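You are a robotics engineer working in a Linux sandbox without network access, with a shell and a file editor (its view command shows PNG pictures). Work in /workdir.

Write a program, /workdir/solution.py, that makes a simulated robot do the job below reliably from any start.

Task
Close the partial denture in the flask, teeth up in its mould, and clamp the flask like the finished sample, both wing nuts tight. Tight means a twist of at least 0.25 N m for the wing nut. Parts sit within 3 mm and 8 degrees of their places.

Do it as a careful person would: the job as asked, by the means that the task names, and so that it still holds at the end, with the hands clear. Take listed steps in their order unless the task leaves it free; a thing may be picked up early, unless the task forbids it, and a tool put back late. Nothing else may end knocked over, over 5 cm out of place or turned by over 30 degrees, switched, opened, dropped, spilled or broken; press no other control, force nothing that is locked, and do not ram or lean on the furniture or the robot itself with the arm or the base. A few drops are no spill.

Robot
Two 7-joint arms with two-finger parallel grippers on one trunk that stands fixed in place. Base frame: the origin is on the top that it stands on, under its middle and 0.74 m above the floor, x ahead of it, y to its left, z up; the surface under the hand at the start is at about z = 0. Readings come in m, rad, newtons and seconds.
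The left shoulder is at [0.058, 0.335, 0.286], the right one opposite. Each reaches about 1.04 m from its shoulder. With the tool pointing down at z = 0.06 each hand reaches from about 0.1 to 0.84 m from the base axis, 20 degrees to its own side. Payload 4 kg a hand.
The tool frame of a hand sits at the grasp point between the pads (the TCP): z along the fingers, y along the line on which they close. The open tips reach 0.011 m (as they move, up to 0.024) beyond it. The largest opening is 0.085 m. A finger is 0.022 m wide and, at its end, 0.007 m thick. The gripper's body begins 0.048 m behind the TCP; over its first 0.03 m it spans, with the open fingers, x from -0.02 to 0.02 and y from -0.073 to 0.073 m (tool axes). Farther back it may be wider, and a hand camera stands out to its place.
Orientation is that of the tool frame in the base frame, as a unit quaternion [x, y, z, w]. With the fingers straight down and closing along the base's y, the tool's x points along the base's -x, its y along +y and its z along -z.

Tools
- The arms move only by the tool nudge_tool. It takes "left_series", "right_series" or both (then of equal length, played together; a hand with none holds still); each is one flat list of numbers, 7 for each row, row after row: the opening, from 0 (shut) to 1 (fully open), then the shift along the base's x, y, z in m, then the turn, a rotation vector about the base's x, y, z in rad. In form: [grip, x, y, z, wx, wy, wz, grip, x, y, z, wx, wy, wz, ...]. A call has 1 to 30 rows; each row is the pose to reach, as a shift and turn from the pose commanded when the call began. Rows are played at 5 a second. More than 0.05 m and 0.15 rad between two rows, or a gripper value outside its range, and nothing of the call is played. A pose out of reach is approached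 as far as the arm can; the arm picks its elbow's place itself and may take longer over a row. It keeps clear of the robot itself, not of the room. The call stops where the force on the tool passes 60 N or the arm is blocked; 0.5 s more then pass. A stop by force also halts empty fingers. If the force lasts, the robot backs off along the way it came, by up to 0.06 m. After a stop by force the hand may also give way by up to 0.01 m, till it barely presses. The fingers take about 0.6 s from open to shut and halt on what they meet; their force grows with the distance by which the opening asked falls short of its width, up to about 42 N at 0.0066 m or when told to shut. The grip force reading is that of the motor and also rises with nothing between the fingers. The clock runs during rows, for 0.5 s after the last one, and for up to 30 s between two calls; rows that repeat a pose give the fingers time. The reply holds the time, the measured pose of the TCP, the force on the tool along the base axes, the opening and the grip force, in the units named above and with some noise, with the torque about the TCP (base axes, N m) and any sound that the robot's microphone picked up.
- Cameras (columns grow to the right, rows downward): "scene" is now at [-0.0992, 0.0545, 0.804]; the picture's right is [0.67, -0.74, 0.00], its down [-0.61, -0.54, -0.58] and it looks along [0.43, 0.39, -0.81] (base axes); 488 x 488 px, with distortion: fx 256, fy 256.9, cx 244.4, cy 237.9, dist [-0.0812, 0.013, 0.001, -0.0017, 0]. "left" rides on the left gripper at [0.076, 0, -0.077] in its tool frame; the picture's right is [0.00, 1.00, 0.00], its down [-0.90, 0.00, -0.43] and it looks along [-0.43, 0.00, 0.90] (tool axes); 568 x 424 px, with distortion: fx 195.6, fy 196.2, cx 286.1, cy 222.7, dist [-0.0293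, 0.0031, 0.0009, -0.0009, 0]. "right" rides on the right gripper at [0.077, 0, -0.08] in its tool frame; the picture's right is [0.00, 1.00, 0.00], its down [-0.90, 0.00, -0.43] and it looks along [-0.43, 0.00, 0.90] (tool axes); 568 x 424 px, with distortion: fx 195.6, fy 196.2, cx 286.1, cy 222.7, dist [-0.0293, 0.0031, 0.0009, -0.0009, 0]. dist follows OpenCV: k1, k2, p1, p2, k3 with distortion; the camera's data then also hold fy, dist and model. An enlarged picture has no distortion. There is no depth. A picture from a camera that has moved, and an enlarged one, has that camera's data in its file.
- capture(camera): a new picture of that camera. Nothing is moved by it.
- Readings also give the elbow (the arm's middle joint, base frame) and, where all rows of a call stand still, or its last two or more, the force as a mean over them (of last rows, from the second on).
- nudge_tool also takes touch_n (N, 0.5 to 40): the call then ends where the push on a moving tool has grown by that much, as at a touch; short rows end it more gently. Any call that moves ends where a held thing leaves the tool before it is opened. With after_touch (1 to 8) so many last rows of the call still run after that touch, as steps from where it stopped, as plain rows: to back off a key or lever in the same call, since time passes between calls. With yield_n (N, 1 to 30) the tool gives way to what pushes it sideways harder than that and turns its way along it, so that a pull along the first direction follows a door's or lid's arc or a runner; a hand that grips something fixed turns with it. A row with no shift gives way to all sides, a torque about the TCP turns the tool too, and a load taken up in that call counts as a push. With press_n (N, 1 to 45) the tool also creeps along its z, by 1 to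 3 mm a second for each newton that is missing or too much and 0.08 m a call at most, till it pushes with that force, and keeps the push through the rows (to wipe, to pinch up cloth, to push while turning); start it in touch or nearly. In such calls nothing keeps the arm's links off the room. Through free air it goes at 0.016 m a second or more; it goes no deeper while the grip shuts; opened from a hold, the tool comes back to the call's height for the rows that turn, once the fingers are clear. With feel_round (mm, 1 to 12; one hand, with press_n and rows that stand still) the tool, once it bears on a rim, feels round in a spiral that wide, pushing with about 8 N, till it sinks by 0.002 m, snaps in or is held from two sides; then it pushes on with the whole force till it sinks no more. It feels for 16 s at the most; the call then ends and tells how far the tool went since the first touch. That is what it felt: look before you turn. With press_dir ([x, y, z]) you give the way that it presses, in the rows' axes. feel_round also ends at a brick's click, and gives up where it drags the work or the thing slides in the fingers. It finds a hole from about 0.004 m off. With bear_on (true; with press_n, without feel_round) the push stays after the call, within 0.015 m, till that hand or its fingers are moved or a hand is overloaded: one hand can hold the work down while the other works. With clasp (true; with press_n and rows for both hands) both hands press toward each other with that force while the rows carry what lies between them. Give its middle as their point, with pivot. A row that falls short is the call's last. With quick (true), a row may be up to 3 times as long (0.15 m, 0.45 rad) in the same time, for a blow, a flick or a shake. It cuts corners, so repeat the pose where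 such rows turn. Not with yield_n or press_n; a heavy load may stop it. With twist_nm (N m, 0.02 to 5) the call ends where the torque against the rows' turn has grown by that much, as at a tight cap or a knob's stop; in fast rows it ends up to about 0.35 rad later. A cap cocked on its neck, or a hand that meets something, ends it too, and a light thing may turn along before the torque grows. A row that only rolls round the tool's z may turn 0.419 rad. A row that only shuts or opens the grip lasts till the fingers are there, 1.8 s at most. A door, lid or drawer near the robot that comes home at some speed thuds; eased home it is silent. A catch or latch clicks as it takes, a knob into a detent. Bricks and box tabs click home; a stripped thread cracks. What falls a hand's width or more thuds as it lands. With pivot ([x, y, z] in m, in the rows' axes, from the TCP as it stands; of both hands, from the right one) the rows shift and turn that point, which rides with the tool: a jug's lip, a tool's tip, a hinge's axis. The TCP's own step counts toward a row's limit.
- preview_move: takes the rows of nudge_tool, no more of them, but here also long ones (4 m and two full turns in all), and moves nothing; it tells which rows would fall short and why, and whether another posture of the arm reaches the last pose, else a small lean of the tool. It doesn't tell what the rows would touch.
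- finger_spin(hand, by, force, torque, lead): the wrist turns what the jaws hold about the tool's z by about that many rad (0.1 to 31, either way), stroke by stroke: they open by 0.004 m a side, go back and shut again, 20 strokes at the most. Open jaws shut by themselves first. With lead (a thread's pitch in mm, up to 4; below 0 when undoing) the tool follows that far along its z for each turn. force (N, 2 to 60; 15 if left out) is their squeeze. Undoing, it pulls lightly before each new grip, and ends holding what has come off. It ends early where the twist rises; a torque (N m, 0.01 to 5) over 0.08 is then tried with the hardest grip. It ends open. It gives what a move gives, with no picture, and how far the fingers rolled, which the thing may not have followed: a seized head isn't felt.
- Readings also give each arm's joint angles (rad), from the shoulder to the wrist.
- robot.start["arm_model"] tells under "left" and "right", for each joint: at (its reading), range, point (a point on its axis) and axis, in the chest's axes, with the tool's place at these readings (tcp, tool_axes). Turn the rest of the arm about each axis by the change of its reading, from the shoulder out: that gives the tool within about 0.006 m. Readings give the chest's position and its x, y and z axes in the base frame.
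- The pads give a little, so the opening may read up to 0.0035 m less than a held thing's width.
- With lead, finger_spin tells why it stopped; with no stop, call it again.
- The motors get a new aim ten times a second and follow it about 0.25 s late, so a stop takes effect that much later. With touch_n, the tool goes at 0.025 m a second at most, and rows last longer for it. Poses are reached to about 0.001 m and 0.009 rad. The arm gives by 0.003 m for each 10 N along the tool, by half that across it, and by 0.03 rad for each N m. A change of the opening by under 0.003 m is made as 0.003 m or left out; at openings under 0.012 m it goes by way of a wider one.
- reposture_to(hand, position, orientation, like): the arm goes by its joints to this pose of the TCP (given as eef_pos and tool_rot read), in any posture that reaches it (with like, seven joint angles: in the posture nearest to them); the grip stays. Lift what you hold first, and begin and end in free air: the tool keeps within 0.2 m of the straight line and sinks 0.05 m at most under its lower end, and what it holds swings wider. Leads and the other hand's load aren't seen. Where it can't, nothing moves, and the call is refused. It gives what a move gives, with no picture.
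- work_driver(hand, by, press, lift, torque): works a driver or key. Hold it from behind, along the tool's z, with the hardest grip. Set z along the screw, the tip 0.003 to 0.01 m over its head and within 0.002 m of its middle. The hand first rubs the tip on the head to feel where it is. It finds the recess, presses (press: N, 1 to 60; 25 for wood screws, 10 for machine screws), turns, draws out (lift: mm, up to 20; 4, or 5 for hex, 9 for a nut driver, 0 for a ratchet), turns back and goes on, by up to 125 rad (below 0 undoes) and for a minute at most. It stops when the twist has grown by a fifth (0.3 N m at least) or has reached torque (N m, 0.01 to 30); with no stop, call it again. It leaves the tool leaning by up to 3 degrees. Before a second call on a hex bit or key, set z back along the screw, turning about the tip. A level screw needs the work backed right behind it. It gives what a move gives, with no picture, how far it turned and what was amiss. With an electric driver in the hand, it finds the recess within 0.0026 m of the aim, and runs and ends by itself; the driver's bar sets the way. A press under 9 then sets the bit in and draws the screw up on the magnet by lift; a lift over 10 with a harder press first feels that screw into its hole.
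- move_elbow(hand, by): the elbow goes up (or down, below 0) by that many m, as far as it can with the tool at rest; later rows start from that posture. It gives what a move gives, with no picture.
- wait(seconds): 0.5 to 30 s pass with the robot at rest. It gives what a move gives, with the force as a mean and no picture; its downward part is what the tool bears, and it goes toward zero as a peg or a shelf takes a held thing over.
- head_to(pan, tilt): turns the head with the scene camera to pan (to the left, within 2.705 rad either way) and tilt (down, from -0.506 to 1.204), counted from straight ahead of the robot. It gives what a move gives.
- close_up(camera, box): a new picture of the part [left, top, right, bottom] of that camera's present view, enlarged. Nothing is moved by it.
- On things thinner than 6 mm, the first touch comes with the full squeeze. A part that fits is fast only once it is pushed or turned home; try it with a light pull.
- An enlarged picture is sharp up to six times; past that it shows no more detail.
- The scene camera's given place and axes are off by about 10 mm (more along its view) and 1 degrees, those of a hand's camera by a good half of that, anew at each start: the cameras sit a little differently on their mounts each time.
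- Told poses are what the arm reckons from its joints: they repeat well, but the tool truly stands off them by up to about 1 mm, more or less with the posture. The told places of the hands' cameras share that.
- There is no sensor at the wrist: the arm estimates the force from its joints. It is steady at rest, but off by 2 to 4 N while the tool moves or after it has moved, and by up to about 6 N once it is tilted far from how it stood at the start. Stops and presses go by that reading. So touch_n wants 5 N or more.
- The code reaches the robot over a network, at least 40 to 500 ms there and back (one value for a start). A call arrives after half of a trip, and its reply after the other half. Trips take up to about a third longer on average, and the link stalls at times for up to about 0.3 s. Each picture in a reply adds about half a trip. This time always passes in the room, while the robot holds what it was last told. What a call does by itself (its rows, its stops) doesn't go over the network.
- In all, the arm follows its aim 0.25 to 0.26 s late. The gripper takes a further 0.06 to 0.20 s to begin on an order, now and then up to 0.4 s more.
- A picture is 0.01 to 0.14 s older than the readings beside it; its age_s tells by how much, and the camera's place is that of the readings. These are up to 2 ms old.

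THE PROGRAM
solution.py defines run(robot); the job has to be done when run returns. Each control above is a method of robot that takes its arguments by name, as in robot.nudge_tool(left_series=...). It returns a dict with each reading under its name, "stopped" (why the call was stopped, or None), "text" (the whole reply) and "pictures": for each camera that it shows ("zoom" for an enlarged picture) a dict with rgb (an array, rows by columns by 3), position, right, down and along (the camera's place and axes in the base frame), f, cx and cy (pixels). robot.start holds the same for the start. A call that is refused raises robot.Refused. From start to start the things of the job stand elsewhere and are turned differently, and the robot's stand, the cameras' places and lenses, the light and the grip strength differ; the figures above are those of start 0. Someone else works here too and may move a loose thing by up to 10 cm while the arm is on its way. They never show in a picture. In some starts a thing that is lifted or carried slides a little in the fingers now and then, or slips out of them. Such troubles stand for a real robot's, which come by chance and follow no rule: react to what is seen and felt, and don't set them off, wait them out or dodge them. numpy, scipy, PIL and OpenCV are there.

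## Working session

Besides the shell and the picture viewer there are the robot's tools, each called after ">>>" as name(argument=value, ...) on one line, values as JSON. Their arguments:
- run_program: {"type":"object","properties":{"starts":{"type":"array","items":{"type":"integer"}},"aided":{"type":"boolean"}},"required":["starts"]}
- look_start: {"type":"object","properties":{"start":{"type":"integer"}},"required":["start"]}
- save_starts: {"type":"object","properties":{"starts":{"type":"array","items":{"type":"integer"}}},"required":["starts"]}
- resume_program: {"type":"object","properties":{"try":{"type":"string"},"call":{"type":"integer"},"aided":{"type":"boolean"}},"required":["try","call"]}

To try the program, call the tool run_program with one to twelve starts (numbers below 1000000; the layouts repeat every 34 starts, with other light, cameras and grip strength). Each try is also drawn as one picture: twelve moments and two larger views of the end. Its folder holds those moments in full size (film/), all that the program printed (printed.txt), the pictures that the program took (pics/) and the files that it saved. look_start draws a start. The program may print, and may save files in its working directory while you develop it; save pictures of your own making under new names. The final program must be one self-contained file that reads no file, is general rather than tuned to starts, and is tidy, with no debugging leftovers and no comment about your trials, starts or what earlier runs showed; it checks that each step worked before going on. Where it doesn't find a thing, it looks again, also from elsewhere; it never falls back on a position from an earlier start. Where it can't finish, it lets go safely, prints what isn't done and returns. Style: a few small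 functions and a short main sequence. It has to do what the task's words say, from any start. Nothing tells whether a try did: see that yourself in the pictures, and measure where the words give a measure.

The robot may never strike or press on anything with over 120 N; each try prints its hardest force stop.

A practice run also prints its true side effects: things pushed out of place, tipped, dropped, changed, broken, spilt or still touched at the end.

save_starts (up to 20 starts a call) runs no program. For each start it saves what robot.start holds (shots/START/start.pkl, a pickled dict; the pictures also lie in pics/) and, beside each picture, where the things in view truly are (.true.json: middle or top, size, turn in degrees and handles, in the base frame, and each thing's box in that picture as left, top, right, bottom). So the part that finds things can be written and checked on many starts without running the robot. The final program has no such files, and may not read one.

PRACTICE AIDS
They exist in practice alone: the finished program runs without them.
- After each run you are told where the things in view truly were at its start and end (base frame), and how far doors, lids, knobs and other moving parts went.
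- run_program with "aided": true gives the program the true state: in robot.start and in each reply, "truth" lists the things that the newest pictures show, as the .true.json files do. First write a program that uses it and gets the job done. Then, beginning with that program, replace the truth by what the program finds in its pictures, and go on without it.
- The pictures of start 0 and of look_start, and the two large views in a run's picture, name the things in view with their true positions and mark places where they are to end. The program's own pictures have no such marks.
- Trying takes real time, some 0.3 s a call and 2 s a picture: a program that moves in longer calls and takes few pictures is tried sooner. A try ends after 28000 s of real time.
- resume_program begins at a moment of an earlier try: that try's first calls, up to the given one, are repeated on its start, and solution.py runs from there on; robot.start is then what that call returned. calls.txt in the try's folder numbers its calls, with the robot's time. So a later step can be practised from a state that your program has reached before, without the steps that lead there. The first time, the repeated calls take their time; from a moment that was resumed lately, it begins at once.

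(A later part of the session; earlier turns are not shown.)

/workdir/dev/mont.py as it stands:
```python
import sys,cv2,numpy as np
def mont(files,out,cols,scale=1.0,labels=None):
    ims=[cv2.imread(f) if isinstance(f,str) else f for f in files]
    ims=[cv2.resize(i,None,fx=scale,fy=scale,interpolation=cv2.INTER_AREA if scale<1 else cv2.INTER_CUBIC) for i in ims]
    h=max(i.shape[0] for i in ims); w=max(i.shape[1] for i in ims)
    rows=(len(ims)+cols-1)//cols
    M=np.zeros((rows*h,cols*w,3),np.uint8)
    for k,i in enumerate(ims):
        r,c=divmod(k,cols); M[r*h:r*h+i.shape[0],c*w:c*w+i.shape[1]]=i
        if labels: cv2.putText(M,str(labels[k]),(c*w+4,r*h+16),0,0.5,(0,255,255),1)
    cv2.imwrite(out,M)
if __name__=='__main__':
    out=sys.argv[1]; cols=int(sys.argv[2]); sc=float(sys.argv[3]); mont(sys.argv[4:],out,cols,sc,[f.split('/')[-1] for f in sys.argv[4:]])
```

>>> run_program(starts=[27,33,17,23,31,43,54,13,5,11,19,25], aided=true)

```text
start 27: the program ran to its end; ended at 1132 s after 621 calls; force stops 0; side effects: none; picture: runs/035_start27/film.png
truly, at the start (base frame, m): flask clamp middle [0.159, -0.102, 0.047], turned -84.0 degrees; lower flask half middle [0.012, 0.12, 0.016], turned -127.0 degrees; partial denture middle [0.039, -0.074, 0.008], turned 96.0 degrees; flask ring middle [0.04, -0.217, 0.012], turned -19.0 degrees; flask lid middle [0.152, 0.04, 0.008], turned -146.0 degrees; pressure bar middle [0.272, 0.021, 0.005], turned -102.0 degrees; wing nut middle [0.271, -0.231, 0.009], turned 42.0 degrees; wing nut middle [0.241, -0.328, 0.009], turned 54.0 degrees; sample sign middle [0.511, -0.12, 0.081], turned -90.0 degrees; finished sample middle [0.396, -0.12, 0.049], turned -75.0 degrees; pumice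 tub middle [0.536, 0.19, 0.05], turned -70.0 degrees; gauze box middle [0.546, -0.34, 0.03], turned -99.0 degrees
truly, at the end (base frame, m): flask clamp middle [0.231, -0.11, 0.047], turned 160.0 degrees; lower flask half middle [0.231, -0.11, 0.028], turned -20.0 degrees; flask ring middle [0.231, -0.111, 0.046], turned 160.0 degrees; flask lid middle [0.231, -0.111, 0.059], turned 160.0 degrees; pressure bar middle [0.232, -0.11, 0.072], turned -20.0 degrees; wing nut middle [0.177, -0.09, 0.087], turned -151.0 degrees; wing nut middle [0.286, -0.13, 0.087], turned -166.0 degrees; folded yellow t-shirt middle [0.148, 0.505, 0.031], turned -89.0 degrees; folded yellow t-shirt middle [0.151, 0.509, 0.01], turned -91.0 degrees
The denture is closed in the flask, and both wing nuts are tight.

start 33: the program ran to its end; ended at 1298 s after 699 calls; force stops 0; side effects: none; picture: runs/035_start33/film.png
truly, at the start (base frame, m): flask clamp middle [0.484, 0.32, 0.047], turned 112.0 degrees; lower flask half middle [0.498, 0.496, 0.016], turned -163.0 degrees; partial denture middle [0.311, 0.638, 0.008], turned 11.0 degrees; flask ring middle [0.361, 0.524, 0.012], turned 3.0 degrees; flask lid middle [0.348, 0.339, 0.008], turned -80.0 degrees; pressure bar middle [0.236, 0.45, 0.005], turned 123.0 degrees; wing nut middle [0.404, 0.443, 0.009], turned 156.0 degrees; wing nut middle [0.222, 0.624, 0.009], turned -74.0 degrees; folded yellow t-shirt middle [0.352, -0.105, 0.031], turned 91.0 degrees; folded yellow t-shirt middle [0.349, -0.109, 0.01], turned 89.0 degrees; finished sample middle [0.104, 0.52, 0.049], turned 105.0 degrees
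truly, at the end (base frame, m): flask clamp middle [0.471, 0.317, 0.047], turned 111.0 degrees; lower flask half middle [0.471, 0.318, 0.028], turned 111.0 degrees; partial denture middle [0.471, 0.319, 0.037], turned 111.0 degrees; flask ring middle [0.471, 0.318, 0.046], turned -69.0 degrees; flask lid middle [0.471, 0.319, 0.059], turned -69.0 degrees; pressure bar middle [0.471, 0.317, 0.072], turned 111.0 degrees; wing nut middle [0.492, 0.263, 0.087], turned -31.0 degrees; wing nut middle [0.45, 0.372, 0.087], turned -23.0 degrees; finished sample middle [0.104, 0.52, 0.049], turned 105.0 degrees; sample sign middle [-0.011, 0.52, 0.081], turned 90.0 degrees
truly, parts that move: teal box right back ear turns from 90 (shut) to 0 (open) degrees: 0 at the start, 0 to 0 on the way, 0 at the end
Trouble: the flask ring slipped out of the fingers
Trouble: the wing nut is not where it was
Trouble: the fingers did not close on the wing nut
Trouble: the wing nut is not where it was
Trouble: a nut is not to be seen on its stud
The denture is closed in the flask, and both wing nuts are tight.

start 17: the program ran to its end; ended at 1334 s after 769 calls; force stops 0; side effects: none; picture: runs/035_start17/film.png
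truly, at the start (base frame, m): flask clamp middle [0.334, -0.379, 0.047], turned 60.0 degrees; lower flask half middle [0.007, -0.193, 0.016], turned 57.0 degrees; partial denture middle [0.254, -0.19, 0.008], turned -156.0 degrees; flask ring middle [0.433, -0.48, 0.012], turned 90.0 degrees; flask lid middle [0.309, -0.036, 0.008], turned 133.0 degrees; pressure bar middle [0.196, -0.258, 0.005], turned -59.0 degrees; wing nut middle [0.207, -0.517, 0.009], turned -109.0 degrees; wing nut middle [0.203, -0.418, 0.009], turned 100.0 degrees; sample sign middle [0.517, -0.077, 0.081], turned -45.0 degrees; finished sample middle [0.436, -0.158, 0.049], turned -30.0 degrees; pumice tub middle [0.315, 0.16, 0.05], turned -25.0 degrees
truly, at the end (base frame, m): flask clamp middle [0.331, -0.378, 0.047], turned 60.0 degrees; lower flask half middle [0.331, -0.379, 0.028], turned 60.0 degrees; partial denture middle [0.331, -0.378, 0.037], turned 61.0 degrees; flask ring middle [0.331, -0.378, 0.046], turned -120.0 degrees; flask lid middle [0.332, -0.378, 0.059], turned 60.0 degrees; pressure bar middle [0.331, -0.378, 0.072], turned 60.0 degrees; wing nut middle [0.36, -0.328, 0.087], turned 95.0 degrees; wing nut middle [0.302, -0.428, 0.087], turned -85.0 degrees; mask box middle [0.262, 0.488, 0.04], turned 139.0 degrees
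truly, parts that move: teal box inner wall turns from 90 (shut) to 0 (open) degrees: -0 at the start, -0 to -0 on the way, -0 at the end; teal box wall top turns from 90 (shut) to 0 (open) degrees: -0 at the start, -0 to -0 on the way, -0 at the end; teal box front wall turns from 90 (shut) to 0 (open) degrees: -0 at the start, -0 to -0 on the way, -0 at the end
Trouble: the fingers did not close on the denture
Trouble: the denture is not where it was
Trouble: the wing nut is not where it was
The denture is closed in the flask, and both wing nuts are tight.

start 23: the program ran to its end; ended at 1105 s after 759 calls; force stops 0; side effects: none; picture: runs/035_start23/film.png
truly, at the start (base frame, m): flask clamp middle [0.12, -0.156, 0.047], turned 66.0 degrees; lower flask half middle [0.119, 0.077, 0.016], turned -173.0 degrees; partial denture middle [-0.005, -0.269, 0.008], turned -54.0 degrees; flask ring middle [0.206, -0.345, 0.012], turned 177.0 degrees; flask lid middle [0.078, 0.207, 0.008], turned -99.0 degrees; pressure bar middle [0.228, 0.014, 0.005], turned -113.0 degrees; wing nut middle [0.23, -0.26, 0.009], turned 160.0 degrees; wing nut middle [0.009, -0.211, 0.009], turned -40.0 degrees; sample sign middle [0.511, -0.12, 0.081], turned -90.0 degrees; finished sample middle [0.396, -0.12, 0.049], turned -75.0 degrees; gauze box middle [0.546, -0.34, 0.03], turned -99.0 degrees; pumice tub middle [0.536, 0.19, 0.05], turned -70.0 degrees
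truly, at the end (base frame, m): flask clamp middle [0.246, -0.146, 0.047], turned -20.0 degrees; lower flask half middle [0.245, -0.147, 0.028], turned 160.0 degrees; flask ring middle [0.245, -0.147, 0.046], turned 160.0 degrees; flask lid middle [0.244, -0.147, 0.059], turned 160.0 degrees; pressure bar middle [0.245, -0.146, 0.072], turned -20.0 degrees; wing nut middle [0.3, -0.166, 0.087], turned -155.0 degrees; wing nut middle [0.191, -0.126, 0.087], turned -165.0 degrees; folded yellow t-shirt middle [0.148, 0.505, 0.031], turned -89.0 degrees; folded yellow t-shirt middle [0.151, 0.509, 0.01], turned -91.0 degrees
Trouble: the flask ring is not where it was
The denture is closed in the flask, and both wing nuts are tight.

start 31: the program ran to its end; ended at 1369 s after 735 calls; force stops 0; side effects: none; picture: runs/035_start31/film.png
truly, at the start (base frame, m): flask clamp middle [0.259, 0.503, 0.047], turned 94.0 degrees; lower flask half middle [0.378, 0.482, 0.016], turned 145.0 degrees; partial denture middle [0.2, 0.618, 0.008], turned -133.0 degrees; flask ring middle [0.126, 0.768, 0.012], turned 73.0 degrees; flask lid middle [0.335, 0.298, 0.008], turned -11.0 degrees; pressure bar middle [0.138, 0.403, 0.005], turned 95.0 degrees; wing nut middle [0.308, 0.703, 0.009], turned -89.0 degrees; wing nut middle [0.337, 0.627, 0.009], turned -108.0 degrees; folded yellow t-shirt middle [0.252, -0.105, 0.031], turned 91.0 degrees; finished sample middle [0.004, 0.52, 0.049], turned 105.0 degrees; folded yellow t-shirt middle [0.249, -0.109, 0.01], turned 89.0 degrees; sample sign middle [-0.111, 0.52, 0.081], turned 90.0 degrees
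truly, at the end (base frame, m): flask clamp middle [0.208, 0.739, 0.047], turned 89.0 degrees; lower flask half middle [0.208, 0.739, 0.028], turned -91.0 degrees; partial denture middle [0.208, 0.74, 0.037], turned -91.0 degrees; flask ring middle [0.208, 0.74, 0.046], turned 89.0 degrees; flask lid middle [0.208, 0.739, 0.059], turned 89.0 degrees; pressure bar middle [0.208, 0.739, 0.072], turned 89.0 degrees; wing nut middle [0.209, 0.797, 0.087], turned 126.0 degrees; wing nut middle [0.207, 0.681, 0.087], turned 122.0 degrees; finished sample middle [0.004, 0.52, 0.049], turned 105.0 degrees
Trouble: the clamp is not where it was
Trouble: the flask ring slipped out of the fingers
Trouble: the flask ring slipped out of the fingers
Trouble: the wing nut slipped out of the fingers
The denture is closed in the flask, and both wing nuts are tight.

start 43: the program ran to its end; ended at 754 s after 514 calls; force stops 0; side effects: none; picture: runs/035_start43/film.png
truly, at the start (base frame, m): flask clamp middle [0.423, -0.396, 0.047], turned 1.0 degrees; lower flask half middle [0.223, -0.029, 0.016], turned 103.0 degrees; partial denture middle [0.4, -0.629, 0.008], turned -155.0 degrees; flask ring middle [0.253, -0.435, 0.012], turned 36.0 degrees; flask lid middle [0.34, -0.261, 0.008], turned 130.0 degrees; pressure bar middle [0.141, -0.141, 0.005], turned -65.0 degrees; wing nut middle [0.309, -0.514, 0.009], turned -78.0 degrees; wing nut middle [0.178, -0.31, 0.009], turned 111.0 degrees; sample sign middle [0.517, -0.077, 0.081], turned -45.0 degrees; finished sample middle [0.436, -0.158, 0.049], turned -30.0 degrees; pumice tub middle [0.315, 0.16, 0.05], turned -25.0 degrees
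truly, at the end (base frame, m): flask clamp middle [0.422, -0.393, 0.047], turned -2.0 degrees; lower flask half middle [0.421, -0.394, 0.028], turned -2.0 degrees; partial denture middle [0.421, -0.394, 0.038], turned -3.0 degrees; flask ring middle [0.422, -0.394, 0.046], turned -2.0 degrees; flask lid middle [0.422, -0.394, 0.06], turned 178.0 degrees; pressure bar middle [0.422, -0.394, 0.072], turned 178.0 degrees; wing nut middle [0.364, -0.391, 0.088], turned -58.0 degrees; wing nut middle [0.167, -0.304, 0.009], turned 136.0 degrees; folded yellow t-shirt middle [-0.182, 0.108, 0.031], turned -44.0 degrees; folded yellow t-shirt middle [-0.183, 0.113, 0.01], turned -46.0 degrees; pumice tub middle [0.315, 0.16, 0.05], turned -25.0 degrees
Trouble: the flask ring is not where it was
Trouble: the fingers did not close on the wing nut
Trouble: the wing nut is not where it was
Trouble: the left arm found no way to where it was needed
Trouble: the left hand was held up on its way
Trouble: the left arm found no way to where it was needed
Trouble: the left arm found no way to where it was needed
Trouble: the left arm found no way to where it was needed
Trouble: the left arm found no way to where it was needed
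Stopped, as the left arm found no way to where it was needed. Not done: the wing nut is not in its place

start 54: the program ran to its end; ended at 1427 s after 814 calls; force stops 0; side effects: none; picture: runs/035_start54/film.png
truly, at the start (base frame, m): flask clamp middle [0.031, -0.16, 0.047], turned 114.0 degrees; lower flask half middle [0.036, 0.206, 0.016], turned 69.0 degrees; partial denture middle [0.114, 0.072, 0.008], turned -88.0 degrees; flask ring middle [0.183, -0.153, 0.012], turned -69.0 degrees; flask lid middle [0.176, -0.012, 0.008], turned 177.0 degrees; pressure bar middle [0.278, 0.046, 0.005], turned -113.0 degrees; wing nut middle [0.22, -0.308, 0.009], turned 41.0 degrees; wing nut middle [-0.043, -0.37, 0.009], turned -94.0 degrees; sample sign middle [0.511, -0.12, 0.081], turned -90.0 degrees; finished sample middle [0.396, -0.12, 0.049], turned -75.0 degrees; gauze box middle [0.546, -0.34, 0.03], turned -99.0 degrees; pumice tub middle [0.536, 0.19, 0.05], turned -70.0 degrees
truly, at the end (base frame, m): flask clamp middle [0.309, -0.046, 0.053], turned 93.0 degrees; lower flask half middle [0.466, 0.335, 0.016], turned 60.0 degrees; partial denture middle [0.114, 0.072, 0.008], turned -88.0 degrees; flask ring middle [0.183, -0.153, 0.012], turned -69.0 degrees; flask lid middle [0.176, -0.012, 0.008], turned 177.0 degrees; pressure bar middle [0.273, 0.048, 0.005], turned -118.0 degrees; wing nut middle [0.22, -0.308, 0.009], turned 41.0 degrees; wing nut middle [-0.043, -0.37, 0.009], turned -94.0 degrees; folded yellow t-shirt middle [0.148, 0.505, 0.031], turned -89.0 degrees; folded yellow t-shirt middle [0.151, 0.509, 0.01], turned -91.0 degrees
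Trouble: the left hand was held up on its way
Trouble: the left hand was held up on its way
Trouble: the clamp is not where it was
Trouble: the lower flask half is not where it was
Stopped, as the work does not get on. Not done: the lower flask half is not in its place; the denture is not in its place; the flask ring is not in its place; the flask lid is not in its place; the pressure bar is not in its place; the wing nut is not in its place; the wing nut is not in its place

start 13: the program ran to its end; ended at 968 s after 663 calls; force stops 0; side effects: none; picture: runs/035_start13/film.png
truly, at the start (base frame, m): flask clamp middle [0.191, -0.438, 0.047], turned -149.0 degrees; lower flask half middle [0.344, -0.32, 0.016], turned -160.0 degrees; partial denture middle [0.221, -0.61, 0.008], turned 31.0 degrees; flask ring middle [0.289, -0.528, 0.012], turned 18.0 degrees; flask lid middle [0.116, -0.217, 0.008], turned 135.0 degrees; pressure bar middle [0.21, -0.189, 0.005], turned -39.0 degrees; wing nut middle [0.367, -0.436, 0.009], turned -127.0 degrees; wing nut middle [0.396, -0.538, 0.009], turned -84.0 degrees; sample sign middle [0.482, -0.112, 0.081], turned -45.0 degrees; finished sample middle [0.4, -0.194, 0.049], turned -30.0 degrees; pumice tub middle [0.28, 0.124, 0.05], turned -25.0 degrees; gauze box middle [0.662, -0.243, 0.03], turned -54.0 degrees
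truly, at the end (base frame, m): flask clamp middle [0.489, -0.425, 0.047], turned -178.0 degrees; lower flask half middle [0.489, -0.425, 0.028], turned -179.0 degrees; partial denture middle [0.488, -0.426, 0.037], turned -179.0 degrees; flask ring middle [0.489, -0.425, 0.046], turned 1.0 degrees; flask lid middle [0.489, -0.425, 0.059], turned 1.0 degrees; pressure bar middle [0.489, -0.425, 0.072], turned -179.0 degrees; wing nut middle [0.547, -0.423, 0.087], turned -142.0 degrees; wing nut middle [0.431, -0.427, 0.087], turned -148.0 degrees; mask box middle [0.226, 0.453, 0.04], turned 139.0 degrees
The denture is closed in the flask, and both wing nuts are tight.

start 5: the program ran to its end; ended at 897 s after 592 calls; force stops 0; side effects: none; picture: runs/035_start5/film.png
truly, at the start (base frame, m): flask clamp middle [0.426, 0.554, 0.047], turned 92.0 degrees; lower flask half middle [0.319, 0.548, 0.016], turned -104.0 degrees; partial denture middle [0.253, 0.639, 0.008], turned 155.0 degrees; flask ring middle [0.179, 0.664, 0.012], turned 83.0 degrees; flask lid middle [0.45, 0.405, 0.008], turned 74.0 degrees; pressure bar middle [0.278, 0.313, 0.005], turned 67.0 degrees; wing nut middle [0.528, 0.441, 0.009], turned -174.0 degrees; wing nut middle [0.403, 0.824, 0.009], turned 46.0 degrees; finished sample middle [0.104, 0.52, 0.049], turned 105.0 degrees; sample sign middle [-0.011, 0.52, 0.081], turned 90.0 degrees; folded yellow t-shirt middle [0.352, -0.105, 0.031], turned 91.0 degrees; gauze box middle [-0.046, 0.74, 0.03], turned 81.0 degrees; folded yellow t-shirt middle [0.349, -0.109, 0.01], turned 89.0 degrees
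truly, at the end (base frame, m): flask clamp middle [0.422, 0.553, 0.047], turned 92.0 degrees; lower flask half middle [0.421, 0.553, 0.028], turned -88.0 degrees; partial denture middle [0.422, 0.553, 0.037], turned -88.0 degrees; flask ring middle [0.421, 0.552, 0.046], turned 92.0 degrees; flask lid middle [0.421, 0.552, 0.059], turned 92.0 degrees; pressure bar middle [0.421, 0.552, 0.072], turned 92.0 degrees; wing nut middle [0.42, 0.611, 0.087], turned 140.0 degrees; wing nut middle [0.424, 0.495, 0.087], turned -57.0 degrees; finished sample middle [0.104, 0.52, 0.049], turned 105.0 degrees; sample sign middle [-0.011, 0.52, 0.081], turned 90.0 degrees
truly, parts that move: teal box right back ear turns from 90 (shut) to 0 (open) degrees: 0 at the start, 0 to 0 on the way, 0 at the end
Trouble: the denture does not sit in the fingers as it should
The denture is closed in the flask, and both wing nuts are tight.

start 11: the program ran to its end; ended at 739 s after 544 calls; force stops 0; side effects: none; picture: runs/035_start11/film.png
truly, at the start (base frame, m): flask clamp middle [0.457, 0.628, 0.047], turned -158.0 degrees; lower flask half middle [0.515, 0.279, 0.016], turned 166.0 degrees; partial denture middle [0.201, 0.579, 0.008], turned -138.0 degrees; flask ring middle [0.292, 0.689, 0.012], turned 55.0 degrees; flask lid middle [0.371, 0.306, 0.008], turned -77.0 degrees; pressure bar middle [0.333, 0.437, 0.005], turned 62.0 degrees; wing nut middle [0.454, 0.769, 0.009], turned 26.0 degrees; wing nut middle [0.528, 0.417, 0.009], turned 84.0 degrees; folded yellow t-shirt middle [0.352, -0.105, 0.031], turned 91.0 degrees; folded yellow t-shirt middle [0.349, -0.109, 0.01], turned 89.0 degrees; finished sample middle [0.104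, 0.52, 0.049], turned 105.0 degrees
truly, at the end (base frame, m): flask clamp middle [0.454, 0.633, 0.047], turned -160.0 degrees; lower flask half middle [0.454, 0.633, 0.028], turned -160.0 degrees; partial denture middle [0.454, 0.633, 0.037], turned -161.0 degrees; flask ring middle [0.454, 0.633, 0.046], turned 20.0 degrees; flask lid middle [0.454, 0.633, 0.059], turned 19.0 degrees; pressure bar middle [0.455, 0.634, 0.072], turned 19.0 degrees; wing nut middle [0.4, 0.614, 0.087], turned 58.0 degrees; wing nut middle [0.509, 0.653, 0.087], turned 56.0 degrees; finished sample middle [0.104, 0.52, 0.049], turned 105.0 degrees; sample sign middle [-0.011, 0.52, 0.081], turned 90.0 degrees
Trouble: the wing nut does not sit in the fingers as it should
The denture is closed in the flask, and both wing nuts are tight.

start 19: the program ran to its end; ended at 977 s after 607 calls; force stops 0; side effects: none; picture: runs/035_start19/film.png
truly, at the start (base frame, m): flask clamp middle [0.377, 0.49, 0.047], turned 103.0 degrees; lower flask half middle [0.477, 0.192, 0.016], turned -91.0 degrees; partial denture middle [0.278, 0.578, 0.008], turned 74.0 degrees; flask ring middle [0.371, 0.307, 0.012], turned 105.0 degrees; flask lid middle [0.499, 0.404, 0.008], turned 77.0 degrees; pressure bar middle [0.271, 0.375, 0.005], turned 91.0 degrees; wing nut middle [0.306, 0.637, 0.009], turned 73.0 degrees; wing nut middle [0.263, 0.702, 0.009], turned -106.0 degrees; folded yellow t-shirt middle [0.352, -0.105, 0.031], turned 91.0 degrees; folded yellow t-shirt middle [0.349, -0.109, 0.01], turned 89.0 degrees; finished sample middle [0.104, 0.52, 0.049], turned 105.0 degrees
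truly, at the end (base frame, m): flask clamp middle [0.377, 0.49, 0.047], turned 103.0 degrees; lower flask half middle [0.378, 0.49, 0.028], turned 103.0 degrees; partial denture middle [0.378, 0.49, 0.037], turned 104.0 degrees; flask ring middle [0.379, 0.49, 0.046], turned -77.0 degrees; flask lid middle [0.379, 0.49, 0.059], turned 103.0 degrees; pressure bar middle [0.378, 0.491, 0.072], turned 103.0 degrees; wing nut middle [0.364, 0.547, 0.087], turned -30.0 degrees; wing nut middle [0.391, 0.434, 0.087], turned 139.0 degrees; finished sample middle [0.104, 0.52, 0.049], turned 105.0 degrees; sample sign middle [-0.011, 0.52, 0.081], turned 90.0 degrees
Trouble: the lower flask half slipped out of the fingers
Trouble: the pressure bar slipped out of the fingers
The denture is closed in the flask, and both wing nuts are tight.

start 25: the program ran to its end; ended at 1100 s after 619 calls; force stops 0; side effects: none; picture: runs/035_start25/film.png
truly, at the start (base frame, m): flask clamp middle [0.285, 0.562, 0.047], turned -7.0 degrees; lower flask half middle [0.233, 0.329, 0.016], turned -1.0 degrees; partial denture middle [0.162, 0.561, 0.008], turned -46.0 degrees; flask ring middle [0.084, 0.665, 0.012], turned 155.0 degrees; flask lid middle [0.235, 0.434, 0.008], turned 10.0 degrees; pressure bar middle [0.146, 0.357, 0.005], turned 86.0 degrees; wing nut middle [0.36, 0.683, 0.009], turned 126.0 degrees; wing nut middle [0.112, 0.554, 0.009], turned 100.0 degrees; finished sample middle [-0.046, 0.57, 0.049], turned 105.0 degrees; sample sign middle [-0.161, 0.57, 0.081], turned 90.0 degrees; folded yellow t-shirt middle [0.202, -0.055, 0.031], turned 91.0 degrees; folded yellow t-shirt middle [0.199, -0.059, 0.01], turned 89.0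 degrees; gauze box middle [-0.196, 0.79, 0.03], turned 81.0 degrees
truly, at the end (base frame, m): flask clamp middle [0.285, 0.556, 0.047], turned -9.0 degrees; lower flask half middle [0.284, 0.555, 0.028], turned -9.0 degrees; partial denture middle [0.284, 0.556, 0.037], turned -9.0 degrees; flask ring middle [0.284, 0.555, 0.046], turned -10.0 degrees; flask lid middle [0.284, 0.556, 0.059], turned -10.0 degrees; pressure bar middle [0.286, 0.556, 0.072], turned -9.0 degrees; wing nut middle [0.228, 0.565, 0.087], turned -148.0 degrees; wing nut middle [0.342, 0.547, 0.087], turned 26.0 degrees; finished sample middle [-0.046, 0.57, 0.049], turned 105.0 degrees
The denture is closed in the flask, and both wing nuts are tight.
```

```bash
cd /workdir && cp -r src src_bak8; tail -75 runs/035_start43/log.txt | grep -v "preview:" | cut -c1-200 | head -50; echo; tail -75 runs/035_start43/log.txt | grep "preview:" | cut -c1-230 | head -4
```

```text
 705.3     reply move_elbow ['left hand out of reach, approached as far as the arm can: row 1']
 707.6     reply move_elbow ['left hand out of reach, approached as far as the arm can: row 1']
 707.6 ANY2 wing nut 2 533 0.92 [158.3 -311.8 9.0 | 138.5 15.9 100.5] err [-1.5 -0.4 -1.9] yaw 2 tilt 90 (real 868s)
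 707.6 STATE 461
 726.5     reply move_elbow ['left hand out of reach, approached as far as the arm can: row 1']
 726.5 PRINT Trouble: the left arm found no way to where it was needed
 731.0 STATE 492
 736.8     reply nudge_tool ['left hand out of reach, approached as far as the arm can: row 2 (row 2: the arm would meet the other arm; short by 0.026 m and 0.0 rad)']
 740.1     reply nudge_tool ["left hand out of reach, approached as far as the arm can: row 13 (row 13: the arm would meet the robot's body; short by 0.005 m and 0.017 rad)"]
 742.2 PRINT Trouble: the left hand was held up on its way
 742.2 STATE 509
 744.8     reply move_elbow ['left hand out of reach, approached as far as the arm can: row 1']
 744.8 PRINT Trouble: the left arm found no way to where it was needed
 744.8 STATE 510
 747.4     reply move_elbow ['left hand out of reach, approached as far as the arm can: row 1']
 747.4 PRINT Trouble: the left arm found no way to where it was needed
 747.4 STATE 511
 750.0     reply move_elbow ['left hand out of reach, approached as far as the arm can: row 1']
 750.0 PRINT Trouble: the left arm found no way to where it was needed
 750.0 STATE 512
 752.6     reply move_elbow ['left hand out of reach, approached as far as the arm can: row 1']
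 752.6 PRINT Trouble: the left arm found no way to where it was needed
 752.6 PRINT Stopped, as the left arm found no way to where it was needed. Not done: the wing nut is not in its place
 753.8     reply move_elbow ['left hand out of reach, approached as far as the arm can: row 1']
 753.8 END real 910 calls 514 previews 116

 703.0     preview: left hand would fall short: row 2, 3, 14, 15 (row 2: the arm would meet the other arm; short by 0.025 m and 0.0 rad; no clear posture reaches the last pose from here; it does with the tool turned by [-0.436, 0.
 703.0     preview: left hand would fall short: row 2, 14, 15 (row 2: the arm would meet the other arm; short by 0.025 m and 0.0 rad; no clear posture reaches the last pose from here; it does with the tool turned by [-0.436, 0.297
 703.0     preview: left hand would fall short: row 2, 3, 15 (row 2: the arm would meet the other arm; short by 0.025 m and 0.0 rad; no clear posture reaches the last pose from here; it does with the tool turned by [-0.297, -0.436
 703.0     preview: left hand would fall short: row 2, 15 (row 2: the arm would meet the other arm; short by 0.025 m and 0.0 rad; no clear posture reaches the last pose from here; it does with the tool turned by [-0.297, -0.436, 0
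```

```bash
cd /workdir && sed -n 25,110p runs/035_start54/log.txt | grep -v "preview:" | cut -c1-200; grep -c MOVE runs/035_start54/log.txt
```

```text
 100.6 WORKER left
 100.6 STATE 91
 141.3   at right [266.0 -612.8 330.1 | -144.0 -0.1 179.9] [-33.   6.  24.  97.  -2.  78. -87.] elbow 0.7
 141.3 MOVE clamp left relay w8 r0.51 tw103 lean-20 -> r0.47 tw-93 [289.7 -164.2 0.0 | -80.0 0.0 0.0] (real 239s, previews 15)
 152.8   at left [61.4 -208.7 136.8 | 23.9 20.1 -180.0] [ 83.  37.   8.  90. -31.  52. -82.] elbow 0.62
 152.8   o001 clamp 0.54 [30.8 -159.7 -0.2 | 114.3 0.1 -0.1] err [-0.3  0.4 -0.2] yaw 0 tilt 0
 161.6   picked w 0.0077
 176.4 PRINT Trouble: the left hand was held up on its way
 182.2 PRINT Trouble: the left hand was held up on its way
 187.8   at left [272.4 -109.5 96.9 | -170.5 20.0 179.5] [ 67.  39. -15.  99.  39.  50.  64.] elbow 0.61
 189.3   sank 3.3 of 13.5 True [1.6, 1.3, -3.5]
 192.3 STATE 117
 206.0   at left [265.4 612.3 330.0 | 144.1 -0.1 -180.0] [ -1.   8.  62.  98.  -7.  79. -80.] elbow 0.7
 206.0 MOVE lower flask half right relay w56 r0.54 tw157 lean-0 -> r0.58 tw17 [323.3 186.2 0.0 | -100.0 0.0 0.0] (real 305s, previews 34)
 230.9     reply move_elbow ['right hand out of reach, approached as far as the arm can: row 1']
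 230.9   at right [35.4 205.5 82.4 | -110.7 -0.1 -179.9] [ 86.  45. -11.  85.  10.  52. 149.] elbow 0.59
 230.9   o002 ask half 0.79 [36.6 206.8 0.1 | 69.4 0.0 -0.0] err [0.6 0.8 0.1] yaw 0 tilt 0
 230.9      lead sk half 0.44 err [0.6 0.8 0.1] yaw 0 tilt 0
 242.1   picked w 0.056
 250.1   at right [322.9 186.3 39.0 | 80.2 0.2 179.9] [ 79.  55.  32.  77. -31.  57.  38.] elbow 0.52
 252.3   sank 12.4 of 13.5 True [1.3, 0.6, -1.9]
 255.5 STATE 152
 271.1     reply move_elbow ['right hand out of reach, approached as far as the arm can: row 1']
 271.1   at right [265.8 -612.9 329.7 | -144.1 -0.3 -180.0] [-33.   6.  24.  97.  -2.  78. -87.] elbow 0.7
 271.1 MOVE lower flask half left seat w56 r0.30 tw-71 lean-0 -> r0.54 tw-15 [289.7 -164.2 12.0 | -80.0 0.0 0.0] (real 348s, previews 39)
 283.0   at left [323.6 186.4 82.5 | -100.1 0.3 -179.8] [ 30.  23.   2. 131.  -1.  26.  72.] elbow 0.67
 283.0   o003 ask half 0.79 [323.9 189.3 0.1 | -99.9 0.0 0.0] err [-0.2  1.3  0.1] yaw 0 tilt 0
 283.0      lead sk half 0.81 err [-0.2  1.3  0.1] yaw 0 tilt 0
 292.7   o004 ask half 0.74 [324.0 189.2 0.1 | -99.9 0.1 0.1] err [-0.   1.2  0.1] yaw 0 tilt 0
 294.9   picked w 0.056
 299.8   at left [290.1 -164.9 138.4 | -79.6 -0.3 -179.8] [71. 40. 10. 80. -7. 60. 20.] elbow 0.61
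 299.8   o005 ask half 0.75 [290.6 -165.1 111.1 | -79.8 -0.4 0.1] err [ 0.5  1.  -0.9] yaw 0 tilt 0
 299.8      held [-0.0 0.2 27.1 | 0.2 0.1 179.9] -> [0.3 -0.3 27.2 | 0.2 0.2 179.9] err [ 0.5  0.9 -0.8] yaw 0 tilt 0
 299.8   o005 clamp 0.05 [302.5 -159.9 -0.0 | -77.7 -0.0 -0.0] err [  -6.5 -113.9   -6.1] yaw 189 tilt 12
 299.8 PRINT Trouble: the clamp is not where it was
 306.8   at left [389.9 39.0 39.7 | -19.8 0.6 179.9] [ 56.  41.  21. 107. -24.  37.   0.] elbow 0.6
 308.4   sank 0.7 of 13.5 True [-0.2, 1.3, -2.0]
 316.6   at left [305.1 -127.7 209.0 | 66.5 0.0 180.0] [  90.   39.   51.   81.  -31.   74. -103.] elbow 0.61
 323.4   at left [327.2 -178.9 210.1 | -21.2 0.0 -179.8] [ 76.  42.  28.  66. -19.  76. -28.] elbow 0.6
 328.8   at left [277.0 -202.0 210.6 | -108.6 -0.1 179.8] [71. 40.  7. 66. -5. 74. 44.] elbow 0.61
 334.1   at left [251.5 -152.7 209.6 | 163.0 0.0 -179.9] [ 60.  34. -14.  79.   8.  68. 122.] elbow 0.64
 334.1 ANY1 clamp 4 1079 0.89 [318.4 -45.9 10.0 | -88.2 -7.9 -0.2] err [ 0.4 -0.5  1.5] yaw 180 tilt 8 (real 450s)
 334.1 STATE 192
 334.1 MOVE lower flask half left relay w56 r0.44 tw21 lean-0 -> r0.44 tw-43 [412.1 66.1 0.0 | -80.0 0.0 0.0] (real 467s, previews 49)
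 373.9   at left [389.5 39.6 81.7 | -20.0 -0.2 179.8] [ 61.  36.  29. 107. -25.  43.   2.] elbow 0.62
 373.9   o006 ask half 0.25 [389.6 42.9 0.2 | -18.0 0.0 0.0] err [-2.4  1.9 -5.8] yaw 1 tilt 11
 373.9 PRINT Trouble: the lower flask half is not where it was
 385.8     reply move_elbow ['left hand out of reach, approached as far as the arm can: row 1']
 385.8   at left [390.1 78.9 209.8 | 90.2 0.2 -179.9] [  61.   22.   33.  102.  -14.   60. -113.] elbow 0.68
 392.8   at left [430.1 40.9 210.2 | 2.6 -0.0 -179.8] [ 45.  27.  11.  90.  -5.  64. -36.] elbow 0.66
 398.2   at left [392.8 -1.0 210.0 | -85.1 -0.1 179.9] [ 37.  27. -12.  90.   6.  63.  35.] elbow 0.66
 403.6   at left [350.7 34.3 210.1 | -173.5 0.1 179.7] [ 22.  24. -33. 100.  15.  61. 114.] elbow 0.67
 403.6 ANY2 lower flask half 4 1191 1.18 [390.2 38.4 7.4 | -19.1 1.9 -10.6] err [-0.3 -0.   1.1] yaw -0 tilt 11 (real 552s)
 403.6 STATE 214
 403.6 MOVE lower flask half left relay w78 r0.43 tw-76 lean11 -> r0.30 tw-1 [323.3 186.2 0.0 | 60.0 0.0 0.0] (real 571s, previews 56)
 439.3   at left [393.8 41.1 82.9 | -108.8 -10.8 178.2] [ 20.  36. -19. 107.   0.  37.  73.] elbow 0.63
 439.3   o007 ask half 0.74 [390.3 39.2 6.4 | -19.0 2.0 -10.7] err [-0.2  0.8  0.1] yaw -0 tilt 11
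 439.3      lead sk half 0.36 err [-0.2  0.8  0.1] yaw -0 tilt 11
 450.8   picked w 0.0781
 456.1   at left [323.5 185.7 33.4 | -29.9 0.2 179.9] [ 32.  31.   4. 133.  -8.  16.   9.] elbow 0.65
 458.3   sank 12.0 of 13.5 True [0.1, 0.0, -1.6]
 461.3 STATE 230
 470.8   at left [266.2 613.5 330.3 | 144.0 0.3 179.8] [ -2.   8.  60.  98.  -7.  79. -81.] elbow 0.7
 470.8 MOVE lower flask half right relay w56 r0.58 tw-3 lean-0 -> r0.58 tw57 [323.3 186.2 0.0 | 120.0 0.0 0.0] (real 601s, previews 61)
 483.4   at right [322.7 186.5 82.2 | 60.0 0.1 -179.9] [ 49.  52. -27.  74.  24.  60. -19.] elbow 0.55
 483.4   o008 ask half 0.81 [322.0 186.2 0.2 | 60.0 0.0 -0.0] err [-1.   0.2  0.2] yaw -0 tilt 0
 483.4      lead sk half 0.74 err [-1.   0.2  0.2] yaw -0 tilt 0
 494.5   picked w 0.056
 498.8   at right [322.6 185.8 38.8 | 119.8 -0.2 179.6] [ 43.  59. -40.  76.  41.  59.  30.] elbow 0.51
 500.8   sank 11.6 of 13.5 False [-1.8, 0.8, -0.7]
 503.8 STATE 250
 518.0   at right [266.3 -612.2 329.5 | -144.0 -0.1 -179.8] [-39.   5.  17.  97.  -1.  78. -88.] elbow 0.71
 518.0 MOVE lower flask half left relay w56 r0.30 tw-31 lean-0 -> r0.30 tw29 [323.3 186.2 0.0 | 180.0 0.0 0.0] (real 635s, previews 66)
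 528.2   at left [322.7 186.6 81.6 | -59.9 -0.0 -179.6] [ 32.  23.   5. 132.  -3.  26.  35.] elbow 0.67
 528.2   o009 ask half 0.72 [323.0 187.0 0.1 | 119.8 -0.0 0.0] err [0.  1.  0.1] yaw -0 tilt 0
 528.2      lead sk half 1.14 err [0.  1.  0.1] yaw -0 tilt 0
41
```

```bash
cd /workdir && grep -n -A22 "MOVE wing nut" runs/035_start43/log.txt | grep -v "preview:" | tail -32 | head -24 | cut -c1-200; sed -n 96,118p runs/035_start54/calls.txt | cut -c1-150; python dev/mont.py /tmp/m.png 2 1 runs/035_start43/film/1[01]*.png runs/035_start54/any1.jpg; ls runs/035_start54/film
```

```text
159- 476.2   o033 sure bar 0.56 [423.1 -398.4 66.8 | 0.5 -0.0 -0.0] err [ 0.1 -1.4 -0. ] yaw 181 tilt 0
160- 481.6   o034 wing nut 0.65 [364.9 -398.7 99.4 | -89.7 -0.0 0.3] err [-0.2 -0.7 -1.1] yaw -2 tilt 1
161- 481.6      held [-0.4 1.0 28.9 | 0.6 0.2 179.9] -> [-0.4 -0.0 31.5 | 0.7 0.4 179.9] err [-0.2 -0.7 -1.1] yaw -2 tilt 1
162- 481.6   o034 sure bar 0.55 [423.2 -398.8 66.8 | 0.2 -0.0 -0.0] err [ 0.2 -1.8 -0. ] yaw 180 tilt 0
163- 486.8   sank 16.1 of 17.9 True [-0.2, 1.6, 0.6]
164- 489.2   o035 sure bar 0.55 [423.1 -398.6 66.8 | 0.4 -0.0 -0.0] err [ 0.1 -1.6 -0.1] yaw 179 tilt 0
165- 489.2   o035 wing nut 0.59 [364.5 -398.8 84.3 | -87.4 -0.2 -0.8] err [-0.3 -1.7 -0.2] yaw 1 tilt 0
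166- 489.2 STATE 329
167- 494.0   o036 sure bar 0.59 [423.9 -396.8 66.7 | 0.7 -0.0 -0.0] err [ 0.9  0.2 -0.1] yaw 180 tilt 0
168- 494.0   o036 wing nut 0.60 [365.5 -397.3 84.3 | -89.7 0.1 -0.0] err [ 0.5 -0.3 -0.2] yaw -2 tilt 0
169- 501.2   turn 180 slack 1978 T 0.33 F [-4.1, -2.1, 0.6] w 0.0167 tw -78
170- 503.6 STATE 337
171- 506.5   o037 sure bar 0.60 [423.8 -396.9 66.7 | 0.5 -0.0 -0.1] err [ 0.8  0.1 -0.1] yaw 180 tilt 0
172- 506.5   o037 wing nut 0.60 [365.3 -397.3 83.7 | 98.0 -0.1 0.1] err [ 0.3 -0.3  0.2] yaw 1 tilt 0
173- 516.0   turn 180 slack 1805 T 0.04 F [-4.3, -0.1, 1.0] w 0.0167 tw -70
--
219: 646.9 MOVE wing nut right setup w40 r0.33 tw5 lean-40 -> r0.50 tw-82 [603.1 -375.9 2.7 | 20.0 0.0 20.0] (real 820s, previews 58)
220- 653.0   at right [195.1 -306.0 78.3 | 22.4 40.0 179.8] [ 35.  39.  24. 129.  -9.  55.  19.] elbow 0.61
221- 653.0   o049 wing nut 0.59 [170.2 -314.5 8.4 | 111.4 0.0 90.0] err [ 2.  -0.6 -0.6] yaw 0 tilt 90
222- 661.5 PRINT Trouble: the fingers did not close on the wing nut
223- 664.5 STATE 431
224- 673.2   at right [265.6 -613.6 330.3 | -143.9 0.1 -179.7] [ 12.  14.  83.  98. -14.  80. -71.] elbow 0.69
225: 673.2 MOVE wing nut left setup w40 r0.64 tw90 lean-20 -> r0.62 tw58 [532.9 -285.1 2.7 | 80.0 0.0 20.0] (real 835s, previews 62)
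226- 687.0   at left [191.3 -305.9 80.0 | 21.3 20.1 179.8] [ 83.  61.  36.  59. -53.  76. -66.] elbow 0.49
96 142.2 s preview_move
97 142.7 s preview_move
98 148.2 s nudge_tool
99 152.8 s nudge_tool
100 153.3 s close_up
101 155.8 s nudge_tool
102 158.1 s nudge_tool
103 159.9 s nudge_tool
104 161.6 s nudge_tool
105 162.2 s preview_move
106 167.2 s nudge_tool
107 172.1 s nudge_tool
108 176.4 s nudge_tool
109 179.5 s preview_move
110 180.0 s preview_move
111 182.2 s nudge_tool
112 185.1 s preview_move
113 185.7 s preview_move
114 187.8 s nudge_tool
115 189.3 s nudge_tool
116 190.8 s nudge_tool
117 192.3 s nudge_tool
118 193.5 s preview_move
00_0s.png
01_42s.png
02_86s.png
03_162s.png
04_231s.png
05_329s.png
06_458s.png
07_632s.png
08_864s.png
09_1064s.png
10_1245s.png
11_1427s.png
```

View /workdir/runs/035_start54/any1.jpg

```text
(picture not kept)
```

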